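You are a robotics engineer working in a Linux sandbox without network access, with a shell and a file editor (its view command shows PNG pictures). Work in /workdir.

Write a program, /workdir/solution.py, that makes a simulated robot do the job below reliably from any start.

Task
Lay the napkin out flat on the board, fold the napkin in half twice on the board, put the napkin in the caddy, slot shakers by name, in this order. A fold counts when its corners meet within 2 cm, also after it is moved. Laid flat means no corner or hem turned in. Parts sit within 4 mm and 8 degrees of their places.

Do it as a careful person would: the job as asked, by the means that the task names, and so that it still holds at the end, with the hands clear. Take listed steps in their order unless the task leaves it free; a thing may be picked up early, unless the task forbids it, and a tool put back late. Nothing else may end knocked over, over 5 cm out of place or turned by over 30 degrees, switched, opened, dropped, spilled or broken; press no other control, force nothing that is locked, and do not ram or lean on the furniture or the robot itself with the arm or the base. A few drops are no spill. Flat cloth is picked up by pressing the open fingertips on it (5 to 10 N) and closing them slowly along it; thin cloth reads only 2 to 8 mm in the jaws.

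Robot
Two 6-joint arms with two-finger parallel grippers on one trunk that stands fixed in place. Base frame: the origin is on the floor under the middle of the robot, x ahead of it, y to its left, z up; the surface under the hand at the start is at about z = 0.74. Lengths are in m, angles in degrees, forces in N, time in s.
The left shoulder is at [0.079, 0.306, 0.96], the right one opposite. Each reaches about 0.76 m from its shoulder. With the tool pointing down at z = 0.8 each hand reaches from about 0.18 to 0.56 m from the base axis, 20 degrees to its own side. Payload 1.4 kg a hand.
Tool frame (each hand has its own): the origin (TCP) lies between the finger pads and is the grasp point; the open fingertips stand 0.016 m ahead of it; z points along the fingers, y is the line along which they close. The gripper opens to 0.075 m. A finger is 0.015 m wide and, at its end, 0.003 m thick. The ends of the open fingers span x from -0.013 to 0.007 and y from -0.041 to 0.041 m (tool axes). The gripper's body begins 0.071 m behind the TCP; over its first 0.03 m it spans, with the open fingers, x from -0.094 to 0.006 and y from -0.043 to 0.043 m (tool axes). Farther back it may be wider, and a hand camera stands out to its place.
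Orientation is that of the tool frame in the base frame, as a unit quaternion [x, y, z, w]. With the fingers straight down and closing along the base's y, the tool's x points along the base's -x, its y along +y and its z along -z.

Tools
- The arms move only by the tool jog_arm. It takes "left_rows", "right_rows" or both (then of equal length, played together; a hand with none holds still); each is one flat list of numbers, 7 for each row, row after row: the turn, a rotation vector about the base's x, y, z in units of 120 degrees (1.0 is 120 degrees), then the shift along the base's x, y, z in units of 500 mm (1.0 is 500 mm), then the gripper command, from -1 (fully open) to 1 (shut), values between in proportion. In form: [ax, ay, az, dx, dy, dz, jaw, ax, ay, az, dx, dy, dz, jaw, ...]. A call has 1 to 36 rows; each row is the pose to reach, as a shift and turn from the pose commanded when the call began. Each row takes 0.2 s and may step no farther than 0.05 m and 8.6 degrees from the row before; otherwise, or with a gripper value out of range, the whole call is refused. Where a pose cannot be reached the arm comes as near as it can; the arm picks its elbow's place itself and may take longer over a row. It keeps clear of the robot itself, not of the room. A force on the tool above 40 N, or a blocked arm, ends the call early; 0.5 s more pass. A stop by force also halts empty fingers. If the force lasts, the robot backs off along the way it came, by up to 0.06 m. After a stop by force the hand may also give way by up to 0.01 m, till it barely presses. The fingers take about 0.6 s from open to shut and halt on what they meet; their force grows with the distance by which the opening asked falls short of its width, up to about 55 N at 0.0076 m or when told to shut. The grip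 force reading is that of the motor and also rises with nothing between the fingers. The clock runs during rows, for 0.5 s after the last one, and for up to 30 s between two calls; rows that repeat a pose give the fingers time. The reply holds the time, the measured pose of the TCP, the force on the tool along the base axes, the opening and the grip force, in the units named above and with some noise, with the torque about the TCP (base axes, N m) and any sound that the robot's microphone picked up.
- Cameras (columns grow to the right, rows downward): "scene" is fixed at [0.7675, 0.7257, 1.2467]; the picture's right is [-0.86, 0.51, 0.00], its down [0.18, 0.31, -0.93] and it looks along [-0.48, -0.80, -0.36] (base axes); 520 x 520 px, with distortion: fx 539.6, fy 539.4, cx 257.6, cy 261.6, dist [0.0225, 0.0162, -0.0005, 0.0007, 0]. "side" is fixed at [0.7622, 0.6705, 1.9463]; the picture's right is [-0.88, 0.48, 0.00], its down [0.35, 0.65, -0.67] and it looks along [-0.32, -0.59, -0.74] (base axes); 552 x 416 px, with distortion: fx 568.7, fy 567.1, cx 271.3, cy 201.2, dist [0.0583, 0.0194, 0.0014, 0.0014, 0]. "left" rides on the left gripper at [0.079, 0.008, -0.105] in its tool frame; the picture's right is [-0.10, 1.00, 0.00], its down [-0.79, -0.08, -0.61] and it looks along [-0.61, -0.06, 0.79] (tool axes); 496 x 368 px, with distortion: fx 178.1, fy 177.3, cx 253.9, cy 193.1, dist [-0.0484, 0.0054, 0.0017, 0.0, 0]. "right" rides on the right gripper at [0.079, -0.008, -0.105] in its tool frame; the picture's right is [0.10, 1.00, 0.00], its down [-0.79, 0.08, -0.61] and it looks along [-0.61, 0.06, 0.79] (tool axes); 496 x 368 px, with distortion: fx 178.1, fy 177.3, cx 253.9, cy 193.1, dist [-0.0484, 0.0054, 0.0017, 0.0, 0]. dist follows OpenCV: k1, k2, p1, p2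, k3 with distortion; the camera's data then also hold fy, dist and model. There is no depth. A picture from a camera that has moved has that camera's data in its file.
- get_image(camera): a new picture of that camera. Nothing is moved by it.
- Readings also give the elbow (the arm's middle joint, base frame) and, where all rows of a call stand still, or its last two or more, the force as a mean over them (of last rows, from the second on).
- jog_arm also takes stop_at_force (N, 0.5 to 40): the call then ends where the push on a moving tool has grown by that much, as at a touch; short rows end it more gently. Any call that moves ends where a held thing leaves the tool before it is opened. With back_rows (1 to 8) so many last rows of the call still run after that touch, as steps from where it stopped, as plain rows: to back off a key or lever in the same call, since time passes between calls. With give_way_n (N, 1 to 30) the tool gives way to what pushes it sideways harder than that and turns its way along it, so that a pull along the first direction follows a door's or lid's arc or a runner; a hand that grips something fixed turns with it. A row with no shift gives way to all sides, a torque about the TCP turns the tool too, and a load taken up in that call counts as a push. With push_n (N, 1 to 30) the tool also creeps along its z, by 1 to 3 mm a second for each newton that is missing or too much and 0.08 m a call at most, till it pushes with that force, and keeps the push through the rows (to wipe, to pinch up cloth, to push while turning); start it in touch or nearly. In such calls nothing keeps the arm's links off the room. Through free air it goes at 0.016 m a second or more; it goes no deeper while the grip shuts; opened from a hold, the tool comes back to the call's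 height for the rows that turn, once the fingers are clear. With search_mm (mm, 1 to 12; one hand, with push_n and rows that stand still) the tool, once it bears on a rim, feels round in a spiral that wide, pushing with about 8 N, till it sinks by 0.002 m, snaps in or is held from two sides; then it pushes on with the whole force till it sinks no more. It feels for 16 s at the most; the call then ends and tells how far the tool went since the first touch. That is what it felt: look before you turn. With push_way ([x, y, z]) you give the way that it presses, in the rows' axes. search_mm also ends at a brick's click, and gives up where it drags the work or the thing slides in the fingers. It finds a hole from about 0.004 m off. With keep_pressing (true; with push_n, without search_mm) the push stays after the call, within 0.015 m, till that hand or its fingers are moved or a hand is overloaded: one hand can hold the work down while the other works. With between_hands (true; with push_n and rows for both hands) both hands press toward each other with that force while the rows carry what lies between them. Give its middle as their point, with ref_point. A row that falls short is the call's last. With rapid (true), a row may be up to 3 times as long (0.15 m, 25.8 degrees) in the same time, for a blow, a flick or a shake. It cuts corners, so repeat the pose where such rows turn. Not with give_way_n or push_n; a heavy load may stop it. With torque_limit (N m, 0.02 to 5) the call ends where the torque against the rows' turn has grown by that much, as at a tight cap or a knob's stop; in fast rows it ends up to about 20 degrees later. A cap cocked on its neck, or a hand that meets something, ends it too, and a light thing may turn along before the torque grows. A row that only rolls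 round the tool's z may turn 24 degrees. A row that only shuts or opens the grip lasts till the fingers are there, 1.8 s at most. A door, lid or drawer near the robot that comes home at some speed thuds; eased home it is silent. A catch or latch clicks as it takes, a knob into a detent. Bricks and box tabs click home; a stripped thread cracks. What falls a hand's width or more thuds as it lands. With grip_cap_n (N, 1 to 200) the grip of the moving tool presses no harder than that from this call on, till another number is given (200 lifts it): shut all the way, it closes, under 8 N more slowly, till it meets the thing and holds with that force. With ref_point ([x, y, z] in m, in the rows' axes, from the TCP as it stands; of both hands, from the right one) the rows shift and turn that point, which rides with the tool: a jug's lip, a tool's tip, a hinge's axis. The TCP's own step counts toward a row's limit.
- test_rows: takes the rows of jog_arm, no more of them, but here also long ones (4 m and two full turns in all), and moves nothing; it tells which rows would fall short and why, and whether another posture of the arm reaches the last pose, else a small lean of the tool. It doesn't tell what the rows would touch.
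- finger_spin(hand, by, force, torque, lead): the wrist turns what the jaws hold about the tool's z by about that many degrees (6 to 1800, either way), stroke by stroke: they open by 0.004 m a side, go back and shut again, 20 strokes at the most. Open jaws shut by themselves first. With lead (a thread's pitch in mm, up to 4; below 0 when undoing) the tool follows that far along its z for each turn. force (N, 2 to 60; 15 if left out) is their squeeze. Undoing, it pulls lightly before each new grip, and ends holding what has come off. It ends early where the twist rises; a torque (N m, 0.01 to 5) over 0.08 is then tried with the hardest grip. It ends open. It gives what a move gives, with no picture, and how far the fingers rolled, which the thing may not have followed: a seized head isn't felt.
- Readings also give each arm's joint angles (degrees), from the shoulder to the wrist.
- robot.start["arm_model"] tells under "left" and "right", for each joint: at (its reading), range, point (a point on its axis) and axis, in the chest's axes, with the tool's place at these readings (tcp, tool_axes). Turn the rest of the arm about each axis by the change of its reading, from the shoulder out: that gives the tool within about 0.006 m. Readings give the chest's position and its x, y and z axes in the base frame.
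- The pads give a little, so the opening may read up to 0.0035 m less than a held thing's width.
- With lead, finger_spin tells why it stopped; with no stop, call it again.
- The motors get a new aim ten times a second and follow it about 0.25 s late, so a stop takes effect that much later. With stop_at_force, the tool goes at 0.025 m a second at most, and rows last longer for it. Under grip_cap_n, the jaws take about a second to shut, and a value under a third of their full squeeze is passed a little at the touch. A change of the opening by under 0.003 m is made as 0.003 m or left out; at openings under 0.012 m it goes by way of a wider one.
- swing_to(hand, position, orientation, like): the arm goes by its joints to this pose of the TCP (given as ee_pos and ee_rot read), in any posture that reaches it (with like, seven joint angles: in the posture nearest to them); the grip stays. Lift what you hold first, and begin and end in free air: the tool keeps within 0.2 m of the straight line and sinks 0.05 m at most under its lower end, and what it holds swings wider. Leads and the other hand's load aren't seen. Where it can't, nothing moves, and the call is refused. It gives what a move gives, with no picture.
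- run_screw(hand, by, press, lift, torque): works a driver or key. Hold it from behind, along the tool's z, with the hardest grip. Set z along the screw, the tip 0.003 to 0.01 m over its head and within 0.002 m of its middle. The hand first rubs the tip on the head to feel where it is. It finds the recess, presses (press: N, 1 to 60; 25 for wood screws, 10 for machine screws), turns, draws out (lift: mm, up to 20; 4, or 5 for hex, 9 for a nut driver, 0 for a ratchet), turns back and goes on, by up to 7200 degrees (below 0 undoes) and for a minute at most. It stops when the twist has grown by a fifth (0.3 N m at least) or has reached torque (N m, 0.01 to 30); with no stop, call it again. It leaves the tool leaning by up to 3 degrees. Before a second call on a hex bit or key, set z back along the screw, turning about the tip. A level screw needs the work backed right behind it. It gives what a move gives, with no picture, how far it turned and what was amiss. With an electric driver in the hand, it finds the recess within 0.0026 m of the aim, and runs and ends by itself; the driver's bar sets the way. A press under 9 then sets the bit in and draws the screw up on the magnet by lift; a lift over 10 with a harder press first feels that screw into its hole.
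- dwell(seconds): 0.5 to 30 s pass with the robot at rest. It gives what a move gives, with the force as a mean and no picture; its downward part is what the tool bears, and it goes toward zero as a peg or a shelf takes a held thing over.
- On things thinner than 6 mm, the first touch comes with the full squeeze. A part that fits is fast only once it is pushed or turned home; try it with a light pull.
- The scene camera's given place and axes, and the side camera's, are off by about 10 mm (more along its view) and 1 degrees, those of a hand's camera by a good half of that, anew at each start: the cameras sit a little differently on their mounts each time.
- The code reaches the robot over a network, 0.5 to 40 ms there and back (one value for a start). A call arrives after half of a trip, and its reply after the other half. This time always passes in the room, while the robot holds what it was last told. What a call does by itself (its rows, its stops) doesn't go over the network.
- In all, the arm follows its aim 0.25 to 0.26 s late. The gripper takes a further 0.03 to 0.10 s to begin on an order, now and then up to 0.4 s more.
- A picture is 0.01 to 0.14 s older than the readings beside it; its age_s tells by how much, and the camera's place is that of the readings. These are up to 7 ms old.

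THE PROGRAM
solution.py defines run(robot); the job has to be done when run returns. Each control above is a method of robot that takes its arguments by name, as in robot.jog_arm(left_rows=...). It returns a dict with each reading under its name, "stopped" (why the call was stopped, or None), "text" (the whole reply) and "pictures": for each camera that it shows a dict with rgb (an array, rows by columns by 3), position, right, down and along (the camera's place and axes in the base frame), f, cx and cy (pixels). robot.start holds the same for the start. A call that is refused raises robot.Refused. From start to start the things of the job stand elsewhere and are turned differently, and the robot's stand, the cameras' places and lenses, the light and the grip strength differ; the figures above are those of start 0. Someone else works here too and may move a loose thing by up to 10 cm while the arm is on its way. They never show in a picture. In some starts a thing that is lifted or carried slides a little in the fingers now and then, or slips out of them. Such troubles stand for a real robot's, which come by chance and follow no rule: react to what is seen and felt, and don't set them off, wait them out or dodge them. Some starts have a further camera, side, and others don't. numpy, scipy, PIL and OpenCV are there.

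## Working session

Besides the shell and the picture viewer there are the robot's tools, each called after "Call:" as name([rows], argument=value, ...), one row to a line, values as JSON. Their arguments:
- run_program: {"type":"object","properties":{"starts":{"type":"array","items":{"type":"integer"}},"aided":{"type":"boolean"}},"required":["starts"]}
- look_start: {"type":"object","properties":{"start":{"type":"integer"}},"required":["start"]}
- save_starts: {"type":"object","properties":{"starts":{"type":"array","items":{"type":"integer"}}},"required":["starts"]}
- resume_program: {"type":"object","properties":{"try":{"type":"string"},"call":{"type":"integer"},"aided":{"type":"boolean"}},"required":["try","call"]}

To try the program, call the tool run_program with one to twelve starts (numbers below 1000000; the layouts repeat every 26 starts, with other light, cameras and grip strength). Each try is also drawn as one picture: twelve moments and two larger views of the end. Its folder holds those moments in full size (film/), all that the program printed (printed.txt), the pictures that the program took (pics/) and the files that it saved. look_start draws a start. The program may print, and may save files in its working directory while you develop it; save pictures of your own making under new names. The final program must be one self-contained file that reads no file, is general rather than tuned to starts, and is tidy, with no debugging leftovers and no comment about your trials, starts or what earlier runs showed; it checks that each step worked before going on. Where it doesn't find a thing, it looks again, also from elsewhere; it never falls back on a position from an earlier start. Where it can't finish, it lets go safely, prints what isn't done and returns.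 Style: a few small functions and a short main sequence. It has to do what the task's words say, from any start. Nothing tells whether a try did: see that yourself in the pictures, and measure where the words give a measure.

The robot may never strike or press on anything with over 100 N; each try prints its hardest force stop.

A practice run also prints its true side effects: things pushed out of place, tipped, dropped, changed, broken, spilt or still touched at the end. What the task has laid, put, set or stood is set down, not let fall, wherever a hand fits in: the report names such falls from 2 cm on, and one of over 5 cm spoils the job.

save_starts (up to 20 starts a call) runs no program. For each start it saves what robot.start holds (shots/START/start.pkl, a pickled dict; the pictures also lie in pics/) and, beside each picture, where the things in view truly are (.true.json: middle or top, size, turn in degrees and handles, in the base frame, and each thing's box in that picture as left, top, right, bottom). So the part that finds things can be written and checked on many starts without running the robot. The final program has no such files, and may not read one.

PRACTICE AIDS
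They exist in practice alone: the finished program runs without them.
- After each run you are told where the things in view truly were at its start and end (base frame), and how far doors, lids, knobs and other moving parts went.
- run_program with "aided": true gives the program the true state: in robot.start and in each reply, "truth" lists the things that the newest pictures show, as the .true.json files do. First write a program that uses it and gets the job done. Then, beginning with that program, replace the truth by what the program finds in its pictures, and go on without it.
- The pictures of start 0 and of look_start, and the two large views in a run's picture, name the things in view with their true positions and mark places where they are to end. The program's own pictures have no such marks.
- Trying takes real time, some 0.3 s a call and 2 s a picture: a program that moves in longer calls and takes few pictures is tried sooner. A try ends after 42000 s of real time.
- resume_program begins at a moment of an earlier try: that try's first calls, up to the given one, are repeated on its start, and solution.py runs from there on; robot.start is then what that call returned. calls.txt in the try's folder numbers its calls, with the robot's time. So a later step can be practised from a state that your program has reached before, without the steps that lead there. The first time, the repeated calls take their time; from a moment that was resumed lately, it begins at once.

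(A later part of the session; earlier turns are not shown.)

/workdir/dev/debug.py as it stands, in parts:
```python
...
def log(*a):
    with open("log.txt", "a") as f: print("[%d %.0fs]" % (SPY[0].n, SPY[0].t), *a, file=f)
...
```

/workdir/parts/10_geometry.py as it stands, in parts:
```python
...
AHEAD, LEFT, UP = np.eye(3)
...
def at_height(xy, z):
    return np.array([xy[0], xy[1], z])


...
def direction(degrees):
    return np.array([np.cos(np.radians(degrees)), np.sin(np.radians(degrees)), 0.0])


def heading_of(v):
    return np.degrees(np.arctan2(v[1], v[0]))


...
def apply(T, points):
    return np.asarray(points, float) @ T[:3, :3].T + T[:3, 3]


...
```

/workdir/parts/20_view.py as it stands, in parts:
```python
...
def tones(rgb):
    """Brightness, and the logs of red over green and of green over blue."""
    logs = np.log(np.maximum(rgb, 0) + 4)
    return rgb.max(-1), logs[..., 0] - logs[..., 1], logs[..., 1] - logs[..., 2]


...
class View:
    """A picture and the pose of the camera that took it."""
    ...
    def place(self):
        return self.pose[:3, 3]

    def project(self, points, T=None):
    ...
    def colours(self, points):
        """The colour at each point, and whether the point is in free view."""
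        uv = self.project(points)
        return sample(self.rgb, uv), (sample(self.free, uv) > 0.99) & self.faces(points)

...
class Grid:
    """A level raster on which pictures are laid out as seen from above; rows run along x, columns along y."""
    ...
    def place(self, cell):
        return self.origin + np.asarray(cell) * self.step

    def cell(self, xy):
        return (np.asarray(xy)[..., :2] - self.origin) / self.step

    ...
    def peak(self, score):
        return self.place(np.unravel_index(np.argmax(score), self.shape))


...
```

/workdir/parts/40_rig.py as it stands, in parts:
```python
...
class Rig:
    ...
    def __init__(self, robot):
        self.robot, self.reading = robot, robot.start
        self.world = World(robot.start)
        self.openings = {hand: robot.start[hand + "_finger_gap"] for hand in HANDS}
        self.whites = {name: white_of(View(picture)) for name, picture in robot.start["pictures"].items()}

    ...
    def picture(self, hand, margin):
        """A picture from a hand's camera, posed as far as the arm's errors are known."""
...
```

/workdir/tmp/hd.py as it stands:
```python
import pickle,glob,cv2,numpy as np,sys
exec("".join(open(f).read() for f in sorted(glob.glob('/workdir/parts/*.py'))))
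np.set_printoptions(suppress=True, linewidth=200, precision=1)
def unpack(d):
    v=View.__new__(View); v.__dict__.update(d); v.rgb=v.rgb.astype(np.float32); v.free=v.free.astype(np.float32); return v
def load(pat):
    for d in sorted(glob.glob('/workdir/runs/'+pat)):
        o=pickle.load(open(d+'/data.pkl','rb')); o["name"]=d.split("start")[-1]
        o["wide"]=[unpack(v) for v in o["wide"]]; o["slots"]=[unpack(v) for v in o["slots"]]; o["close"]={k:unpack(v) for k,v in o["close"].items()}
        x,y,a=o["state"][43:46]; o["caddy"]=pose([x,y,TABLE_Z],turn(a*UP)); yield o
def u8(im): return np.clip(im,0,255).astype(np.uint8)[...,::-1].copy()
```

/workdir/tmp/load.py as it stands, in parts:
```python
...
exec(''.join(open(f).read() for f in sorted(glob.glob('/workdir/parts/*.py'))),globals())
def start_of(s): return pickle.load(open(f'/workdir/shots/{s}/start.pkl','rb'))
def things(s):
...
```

View /workdir/tmp/m.png

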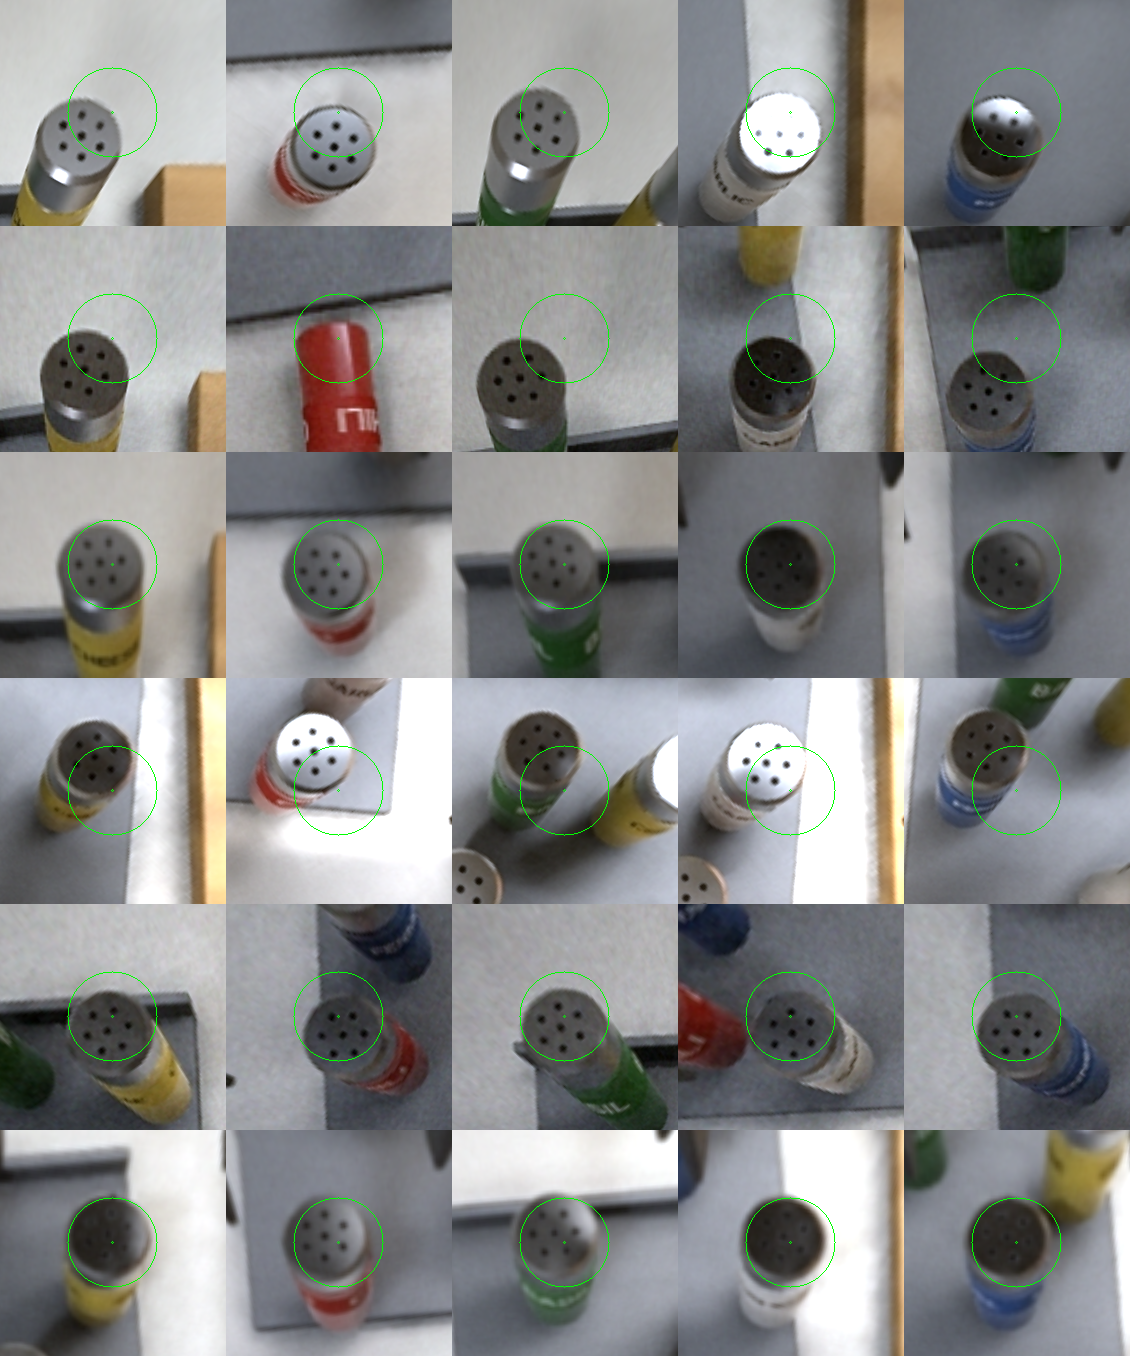

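```bash
cd /workdir; cat > tmp/h7.py <<'E'
exec(open('/workdir/tmp/hd.py').read())
for o in load('093_*'):
    raw={}
    for t in o["raw"]: raw.setdefault(t["name"],[]).append(t)
    b=raw["board"][0]; print(o["name"],"true board",b.get("top",b.get("centre")),b["yaw"],"est",o["state"][40:42]*1000,np.degrees(o["state"][42]).round(1),"caddy",[ (t.get("top",t.get("centre")),t["yaw"]) for t in raw.get("caddy",[])],o["state"][43:45]*1000,np.degrees(o["state"][45]).round(1))
    for k,c in list(o["truth"].items())[:2]: print("   ",k,raw[k][0]["centre"],(c*1000).round())
E
python3 tmp/h7.py
```

```text
12 true board [0.509, -0.205, 0.762] -90.0 est [ 524.3 -214.6] -0.7 caddy [([0.453, -0.57, 0.746], -90.0)] [ 499.1 -581.8] -0.9
    cheese shaker [0.634, 0.085, 0.788] [660.  70. 788.]
    chili shaker [0.331, 0.137, 0.778] [359. 132. 778.]
15 true board [0.495, -0.008, 0.762] -91.0 est [506.1  -5.6] -0.7 caddy [([0.453, -0.37, 0.746], -90.0)] [ 502.2 -370.5] 0.2
    cheese shaker [0.62, 0.263, 0.788] [646. 256. 788.]
    chili shaker [0.318, 0.313, 0.758] [345. 317. 758.]
2 true board [0.515, 0.082, 0.762] -90.0 est [515.   79.7] -0.6 caddy [([0.453, -0.27, 0.746], -90.0), ([0.489, -0.27, 0.755], -90.0)] [ 488.2 -275.5] -0.1
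    cheese shaker [0.625, 0.342, 0.788] [626. 340. 788.]
    chili shaker [0.319, 0.401, 0.778] [320. 399. 778.]
23 true board [0.346, -0.262, 0.762] -90.0 est [ 346.3 -265.8] 1.0 caddy [([0.303, -0.62, 0.746], -90.0), ([0.339, -0.62, 0.755], -90.0)] [ 345.5 -626.1] 0.8
    cheese shaker [0.412, 0.017, 0.788] [400.   7. 788.]
    chili shaker [0.247, 0.064, 0.788] [233.  47. 788.]
5 true board [0.359, 0.344, 0.762] -87.0 est [354.4 338.8] 1.6 caddy [([0.303, -0.02, 0.746], -90.0), ([0.339, -0.02, 0.755], -90.0)] [327.7 -27.4] -1.1
    cheese shaker [0.437, 0.629, 0.788] [443. 622. 788.]
    chili shaker [0.246, 0.72, 0.788] [256. 720. 788.]
7 true board [0.409, -0.005, 0.762] -90.0 est [409.9  -5.5] 0.2 caddy [([0.353, -0.37, 0.746], -90.0), ([0.389, -0.37, 0.755], -90.0)] [ 391.3 -374.2] 0.0
    cheese shaker [0.482, 0.283, 0.788] [479. 284. 788.]
    chili shaker [0.281, 0.364, 0.788] [277. 363. 788.]
```

```bash
cd /workdir; cat > tmp/h8.py <<'E'
exec(open('/workdir/tmp/hd.py').read())
def cap_scores(rgb, step, ring=0.0088):
    light = np.log(rgb.mean(-1) + 8)
    dots = cv2.GaussianBlur(light, (0, 0), 0.0022 / step) - cv2.GaussianBlur(light, (0, 0), 0.0008 / step)
    xy = Grid((0, 0), (0.026, 0.026), step).xy
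    face = 1.0 * (np.linalg.norm(xy, axis=-1) < 0.0125)
    best = 0
    for angle in range(0, 60, 6):
        holes = [np.zeros(2)] + [ring * direction(angle + 60 * k)[:2] for k in range(6)]
        pattern = sum(np.exp(-((xy - hole) ** 2).sum(-1) / (2 * 0.0015 ** 2)) for hole in holes)
        pattern = face * (pattern - pattern[face > 0].mean())
        best = np.maximum(best, cv2.filter2D(dots, -1, pattern / np.linalg.norm(pattern)))
    return best / np.sqrt(cv2.filter2D(dots ** 2, -1, face) + 1e-3)
def peaks(score, grid, n):
    out=[]; score=score.copy()
    for _ in range(n):
        p=grid.peak(score); out.append((p,score.max())); score[np.linalg.norm(grid.xy-p,axis=-1)<0.02]=0
    return out
import time
for o in load('093_*'):
    S=np.array(list(o["truth"].values())); B=o["state"][40:42]
    for v in o["wide"]+list(o["close"].values()):
        g=Grid(B+[0,0.32],(0.6,0.4),0.001); t=time.time(); rgb,seen=g.picture(v,0.823); sc=cap_scores(rgb,g.step)*seen
        P=peaks(sc,g,9); good={}; bad=0
        for p,s in P:
            d=np.linalg.norm(S[:,:2]-p,axis=1)
            if d.min()<0.03 and d.argmin() not in good: good[d.argmin()]=s
            else: bad=max(bad,s)
        vis=[v.colours(at_height(c,0.823)[None])[1][0] for c in S]
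        print(o["name"],"W" if v in o["wide"] else "c"," ".join("%.2f/%3d"%(good.get(k,0),1000*np.linalg.norm(S[k]+0.038*UP-v.place)) if vis[k] else "   --   " for k in range(5)),"bad %.2f"%bad, "%.2fs"%(time.time()-t))
E
python3 tmp/h8.py
```

```text
12 W    --    0.81/240 0.00/410 0.82/281 0.91/292 bad 0.50 0.18s
12 W 0.87/364    --    0.82/347 0.91/291 0.91/255 bad 0.45 0.16s
12 W 0.00/359    --    0.00/393 0.81/230 0.80/295 bad 0.45 0.16s
12 c 0.91/167    --    0.83/164    --       --    bad 0.44 0.16s
12 c    --    0.83/193    --    0.93/274    --    bad 0.46 0.16s
12 c 0.86/193    --    0.87/167    --       --    bad 0.47 0.16s
12 c    --       --    0.52/300 0.82/174 0.88/179 bad 0.48 0.17s
12 c 0.79/315    --    0.78/301 0.89/227 0.68/190 bad 0.45 0.16s
15 W 0.52/373 0.00/269    --    0.89/299 0.87/308 bad 0.58 0.16s
15 W 0.94/339    --    0.90/327 0.90/280 0.87/258 bad 0.55 0.16s
15 W 0.88/270    --    0.75/303 0.92/217 0.78/261 bad 0.54 0.16s
15 c 0.90/158    --    0.85/182    --       --    bad 0.49 0.16s
15 c 0.00/409 0.00/198 0.00/417 0.74/313 0.47/316 bad 0.46 0.16s
15 c 0.90/171    --    0.90/156    --       --    bad 0.50 0.16s
15 c 0.88/242    --       --    0.53/171 0.86/195 bad 0.51 0.16s
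15 c 0.89/261    --    0.82/249 0.90/191 0.82/166 bad 0.51 0.16s
2 W 0.62/411 0.90/295    --    0.95/298 0.94/331 bad 0.51 0.16s
2 W 0.88/350    --    0.91/315    --    0.97/265 bad 0.53 0.15s
2 W 0.78/319    --    0.65/340 0.86/269 0.51/315 bad 0.50 0.16s
2 c 0.90/190    --    0.82/195    --       --    bad 0.47 0.16s
2 c    --    0.85/203    --       --       --    bad 0.46 0.16s
2 c 0.91/219    --    0.83/190    --       --    bad 0.49 0.16s
2 c    --    0.85/192    --    0.43/192    --    bad 0.45 0.16s
2 c 0.53/295    --       --    0.92/191 0.75/198 bad 0.51 0.16s
23 W    --    0.87/258 0.86/323 0.78/273 0.84/292 bad 0.45 0.17s
23 W 0.56/287    --    0.00/270 0.86/281 0.91/256 bad 0.52 0.16s
23 W 0.66/231    --    0.82/238    --    0.78/235 bad 0.46 0.16s
23 c 0.64/166    --    0.79/162 0.87/173    --    bad 0.49 0.16s
23 c    --    0.81/163 0.71/252 0.00/192 0.79/206 bad 0.62 0.17s
23 c    --       --    0.65/169 0.86/197 0.82/157 bad 0.41 0.21s
23 c    --    0.82/158 0.79/217 0.81/168 0.81/182 bad 0.46 0.21s
23 c 0.81/230 0.82/198 0.87/203 0.84/204 0.67/169 bad 0.45 0.21s
5 W 0.88/345 0.85/275 0.00/364 0.88/251 0.85/294 bad 0.56 0.21s
5 W 0.90/318    --    0.83/322    --    0.86/261 bad 0.57 0.20s
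5 W 0.88/292 0.91/340 0.65/337 0.90/302 0.85/327 bad 0.54 0.20s
5 c 0.88/187    --       --       --    0.90/224 bad 0.55 0.18s
5 c 0.92/288 0.85/187 0.79/299 0.87/170 0.81/212 bad 0.56 0.19s
5 c 0.92/152    --    0.89/177    --    0.00/161 bad 0.50 0.19s
5 c 0.82/301 0.75/225    --    0.86/186 0.79/249 bad 0.50 0.18s
5 c 0.89/246 0.86/183 0.81/260    --    0.83/191 bad 0.54 0.19s
7 W    --    0.98/292    --    0.90/307    --    bad 0.49 0.19s
7 W 0.44/268    --    0.90/264 0.86/269 0.92/249 bad 0.48 0.18s
7 W 0.96/253    --    0.94/281    --    0.93/250 bad 0.50 0.18s
7 c 0.00/199    --    0.84/218    --    0.90/183 bad 0.51 0.18s
7 c    --    0.88/189    --    0.94/243    --    bad 0.47 0.17s
7 c 0.63/206    --    0.79/194    --    0.91/184 bad 0.47 0.18s
7 c 0.49/270 0.91/191    --    0.00/191    --    bad 0.47 0.18s
7 c 0.94/231    --       --    0.90/190 0.00/196 bad 0.46 0.18s
```

```bash
cd /workdir; cat > tmp/h9.py <<'E'
exec(open('/workdir/tmp/h8.py').read().split("import time")[0])
def rim_scores(rgb, step, radius):
    light = np.log(rgb.mean(-1) + 8)
    slope = ndimage.gaussian_filter(light, 0.0008/step, order=(1, 0)) + 1j * ndimage.gaussian_filter(light, 0.0008/step, order=(0, 1))
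    slope = slope ** 2 / (np.abs(slope) ** 2 + (30*step) ** 2)
    spoke = Grid((0, 0), (0.044, 0.044), step).xy @ [1, 1j]
    ring = np.exp(-(np.abs(spoke) - radius) ** 2 / (2 * 0.001 ** 2))
    ring = ring * np.exp(2j * np.angle(spoke)) / ring.sum()
    return cv2.filter2D(slope.real, -1, ring.real) + cv2.filter2D(slope.imag, -1, ring.imag)
rows=[]
for o in load('093_*'):
    ims=[]
    for k,v in o["close"].items():
        c=o["truth"][k]; g=Grid(c,(0.11,0.11),0.0005); rgb,seen=g.picture(v,c[2]+0.038)
        h=cap_scores(rgb,g.step); out=""
        ph=g.peak(h)
        im=u8(rgb*1.6)
        for r in (0.0155,0.0165,0.0175):
            s=rim_scores(rgb,g.step,r); p=g.peak(s); out+=" %.2f%s"%(s.max(),((p-ph)*1000).round())
        s=rim_scores(rgb,g.step,0.0165); p=g.peak(s+h); far=np.linalg.norm(g.xy-p,axis=-1)>0.004
        hr=[cap_scores(rgb,g.step,r).max() for r in (0.0082,0.0086,0.009,0.0094)]
        print(o["name"],k[:3],"holes %.2f"%h.max(),np.argmax(hr),out,"sum %.2f next %.2f"%((s+h).max(),(s+h)[far].max()),((p-ph)*1000).round())
        cv2.circle(im,tuple(g.cell(p)[::-1].round().astype(int).tolist()),36,(0,255,0),1); ims.append(im[::-1,::-1])
    rows.append(np.hstack(ims))
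cv2.imwrite('/workdir/tmp/m.png',np.vstack(rows))
E
python3 tmp/h9.py
```

```text
12 che holes 0.87 1  0.69[0. 0.] 0.62[-2.  1.] 0.70[-2.  1.] sum 1.44 next 0.69 [0. 0.]
12 chi holes 0.90 1  0.75[ 0. -1.] 0.79[-1.  0.] 0.79[-1.  1.] sum 1.67 next 0.93 [0. 0.]
12 bas holes 0.90 1  0.67[0. 0.] 0.66[0. 0.] 0.68[-4.  1.] sum 1.56 next 0.83 [0. 0.]
12 gar holes 0.82 1  0.89[0. 0.] 0.82[-1.  0.] 0.66[-1.  0.] sum 1.62 next 0.82 [0. 0.]
12 fen holes 0.65 0  0.63[-1. -1.] 0.70[-1. -1.] 0.63[-1.  0.] sum 1.34 next 0.65 [0. 0.]
15 che holes 0.90 1  0.59[ 0. -1.] 0.63[-3.  0.] 0.79[-2.  0.] sum 1.50 next 0.75 [0. 0.]
15 chi holes 0.45 0  0.38[-50.  -7.] 0.32[-51.  -7.] 0.27[-87.  -9.] sum 0.53 next 0.52 [-74. -15.]
15 bas holes 0.90 2  0.59[0. 0.] 0.61[0. 0.] 0.71[-3. -1.] sum 1.51 next 0.76 [0. 0.]
15 gar holes 0.48 0  0.76[-0. -1.] 0.83[-1. -1.] 0.78[-1.  0.] sum 1.27 next 0.67 [-0.  0.]
15 fen holes 0.83 1  0.66[0. 0.] 0.67[-1. -1.] 0.60[-1. -1.] sum 1.48 next 0.86 [0. 0.]
2 che holes 0.91 1  0.64[0. 0.] 0.74[-3.  0.] 0.80[-3.  0.] sum 1.51 next 0.77 [0. 0.]
2 chi holes 0.93 1  0.64[-1.  1.] 0.69[-2. -1.] 0.72[-1. -1.] sum 1.58 next 0.95 [0. 0.]
2 bas holes 0.87 1  0.58[ 0. -1.] 0.55[-3. -1.] 0.54[-3. -1.] sum 1.38 next 0.64 [0. 0.]
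2 gar holes 0.43 0  0.86[-1. -1.] 0.89[-2.  0.] 0.86[-2.  0.] sum 1.29 next 0.70 [0. 0.]
2 fen holes 0.77 0  0.63[ 0. -1.] 0.72[-1. -2.] 0.68[-1. -1.] sum 1.43 next 0.84 [ 0. -1.]
23 che holes 0.61 0  0.85[-1. -1.] 0.75[-2.  0.] 0.59[-3.  2.] sum 1.29 next 0.67 [-1.  0.]
23 chi holes 0.79 0  0.73[-1.  0.] 0.69[-2.  1.] 0.56[-3.  1.] sum 1.40 next 0.89 [-1.  0.]
23 bas holes 0.80 0  0.72[ 55. -33.] 0.64[ 55. -32.] 0.59[ 53. -32.] sum 1.29 next 1.16 [0. 0.]
23 gar holes 0.82 0  0.76[0. 0.] 0.68[-2.  0.] 0.68[-3.  2.] sum 1.48 next 1.17 [-1.  0.]
23 fen holes 0.63 0  0.64[-1. -1.] 0.51[-2. -1.] 0.38[-4.  2.] sum 1.04 next 0.60 [0. 0.]
5 che holes 0.86 1  0.56[ 0. -1.] 0.61[-2. -1.] 0.56[-2. -1.] sum 1.36 next 0.92 [-1.  0.]
5 chi holes 0.82 1  0.58[-1.  1.] 0.52[-2. -1.] 0.49[-2. -2.] sum 1.28 next 0.82 [-1.  0.]
5 bas holes 0.87 1  0.56[ 1. -0.] 0.56[-1. -2.] 0.56[-2. -1.] sum 1.34 next 0.72 [0. 0.]
5 gar holes 0.86 1  0.44[ 1. -0.] 0.50[ 0. -2.] 0.50[-1. -1.] sum 1.31 next 0.89 [0. 0.]
5 fen holes 0.84 1  0.56[0. 0.] 0.60[-1. -1.] 0.61[-1. -2.] sum 1.39 next 0.79 [0. 0.]
7 che holes 0.50 2  0.82[ 49. -50.] 0.82[ 48. -49.] 0.72[ 48. -48.] sum 0.87 next 0.68 [ 49. -49.]
7 chi holes 0.90 1  0.66[0. 0.] 0.72[-1.  1.] 0.64[-1.  1.] sum 1.61 next 0.92 [0. 0.]
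7 bas holes 0.77 1  0.62[ 0. -1.] 0.64[-1. -1.] 0.59[-2. -1.] sum 1.36 next 0.73 [ 0. -1.]
7 gar holes 0.46 3  0.94[-9. 44.] 0.92[-9. 44.] 0.85[-10.  45.] sum 0.99 next 0.73 [-9. 44.]
7 fen holes 0.45 3  0.89[-40.  52.] 0.80[-41.  52.] 0.69[-41.  52.] sum 0.80 next 0.66 [-41.  52.]
```

```bash
cd /workdir; cat > tmp/h10.py <<'E'
exec(open('/workdir/tmp/h9.py').read().split("rows=[]")[0])
np.set_printoptions(precision=2)
from collections import defaultdict
D=defaultdict(list); Lb=defaultdict(list)
for o in load('093_*'):
    for v in o["wide"]+list(o["close"].values()):
        for k,c in o["truth"].items():
            if c[2]<0.77: continue
            z=c[2]+0.038; g=Grid(c,(0.07,0.07),0.001); rgb,seen=g.picture(v,z); s=(cap_scores(rgb,g.step,0.0084)+rim_scores(rgb,g.step,0.0155))*seen
            if s.max()<1.05: continue
            top=at_height(g.peak(s),z); h=heading_of(v.place-top)
            P=np.array([top+0.018*direction(h+a)-dz*UP for a in (-40,-20,0,20,40) for dz in np.linspace(0.022,0.07,9)])
            col,ok=v.colours(P); ang=np.degrees(np.arctan2(np.linalg.norm((v.place-top)[:2]),(v.place-top)[2]))
            if ok.mean()>0.5: val,r,y=tones(col[ok]); D[k].append((np.median(r),np.median(y),np.median(val),ang,int(o["name"])))
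    for v in o["slots"]:
        for j,y in enumerate((0.1,0.05,0,-0.05,-0.1)):
            P=apply(o["caddy"],[[0.099+a,y+b,0.03] for a in (-0.006,-0.003,0,0.003,0.006) for b in np.linspace(-0.018,0.018,9)])
            col,ok=v.colours(P)
            if ok.mean()>0.5: val,r,y=tones(col[ok]); Lb[j].append((np.median(r),np.median(y),np.median(val)))
for k,a in D.items():
    a=np.array(a); print(k,len(a),"red",np.percentile(a[:,0],[0,10,50,90,100]),"yel",np.percentile(a[:,1],[0,10,50,90,100]),"val",np.percentile(a[:,2],[0,50,100]).round(), "ang",np.percentile(a[:,3],[0,10,50]).round())
    m=np.median(a[:,:2],0); print("    outliers",a[np.linalg.norm(a[:,:2]-m,axis=1)>0.35].round(2).tolist())
for k,a in Lb.items():
    a=np.array(a); print(k,len(a),"red",np.percentile(a[:,0],[0,10,50,90,100]),"yel",np.percentile(a[:,1],[0,10,50,90,100]),"val",np.percentile(a[:,2],[0,50,100]).round())
E
python3 tmp/h10.py
```

```text
chili shaker 17 red [0.02 0.13 0.28 0.68 1.03] yel [-0.03  0.    0.04  0.07  0.14] val [ 44.  71. 111.] ang [ 5.  6. 22.]
    outliers [[1.03, 0.14, 43.57, 44.15, 5.0], [0.84, 0.08, 47.11, 40.79, 5.0]]
garlic shaker 28 red [-0.01  0.    0.03  0.06  0.08] yel [-0.04 -0.03  0.03  0.06  0.09] val [45. 72. 98.] ang [ 9. 17. 24.]
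    outliers []
fennel shaker 31 red [-0.33 -0.25 -0.15 -0.07  0.07] yel [-0.43 -0.39 -0.26 -0.18  0.04] val [27. 49. 78.] ang [ 3. 10. 30.]
    outliers [[0.07, 0.04, 51.85, 3.05, 23.0]]
cheese shaker 33 red [0.08 0.09 0.13 0.15 0.17] yel [0.34 0.4  0.69 0.77 0.83] val [41. 68. 88.] ang [17. 25. 45.]
    outliers []
basil shaker 33 red [-0.48 -0.45 -0.38 -0.18 -0.12] yel [0.11 0.19 0.41 0.53 0.58] val [19. 33. 57.] ang [21. 25. 45.]
    outliers [[-0.12, 0.11, 49.76, 21.31, 23.0]]
0 18 red [0.06 0.07 0.08 0.1  0.11] yel [0.51 0.53 0.59 0.62 0.66] val [133. 162. 196.]
1 18 red [0.35 0.37 0.42 0.47 0.49] yel [-0.02 -0.01  0.    0.03  0.03] val [130. 157. 193.]
2 18 red [-0.26 -0.24 -0.19 -0.16 -0.15] yel [0.11 0.13 0.18 0.22 0.25] val [ 98. 119. 161.]
3 18 red [-0.02 -0.01 -0.    0.02  0.02] yel [-0.03 -0.02 -0.01  0.    0.01] val [113. 152. 204.]
4 18 red [-0.25 -0.22 -0.18 -0.16 -0.15] yel [-0.35 -0.33 -0.31 -0.29 -0.27] val [ 93. 129. 151.]
```

```bash
cd /workdir; cat > tmp/h11.py <<'E'
exec(open('/workdir/tmp/hd.py').read())
import json
tiles=[]
for s in range(26):
    st=pickle.load(open(f'/workdir/shots/{s}/start.pkl','rb')); T={}
    for f in glob.glob(f'/workdir/shots/{s}/pics/*.true.json'):
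        for t in json.load(open(f))['things']: T.setdefault(t['name'],t)
    c=np.array(T['caddy'].get('top',T['caddy'].get('centre')))
    if 'top' not in T['caddy']: c[0]-=0.036
    best=None
    for n,p in st["pictures"].items():
        v=View(p); g=Grid(c+[0.15,0,0],(0.14,0.32),0.001); rgb,seen=g.picture(v,0.77)
        sc=seen.mean()*p["f"]/np.linalg.norm(v.place-c)*(v.place[2]-0.77)/np.linalg.norm(v.place-c-[0.15,0,0])*(0.3 if n=="scene" else 1)*(n!="left")*(0.1 if n=="right" else 1)
        if best is None or sc>best[0]: best=(sc,u8(rgb)[::-1,::-1].copy())
    im=best[1]; v=View(st["pictures"]["scene"]); row=np.zeros((50,321,3),np.uint8)
    for j,n in enumerate(("cheese","chili","basil","garlic","fennel")):
        u=v.project(np.array(T[n+" shaker"]["centre"])).astype(int); a=np.pad(u8(v.rgb),((60,60),(60,60),(0,0)))[u[1]+35:u[1]+85,u[0]+35:u[0]+85]
        if a.shape[:2]==(50,50): row[:,64*j:64*j+50]=a
    cv2.putText(im,str(s),(3,15),0,0.5,(0,255,0),1); tiles.append(np.vstack([im,row]))
tiles+= [tiles[0]*0]*4
cv2.imwrite('/workdir/tmp/m.png',np.vstack([np.hstack(tiles[k:k+5]) for k in range(0,30,5)]))
E
python3 tmp/h11.py
```

```text
(no output)
```

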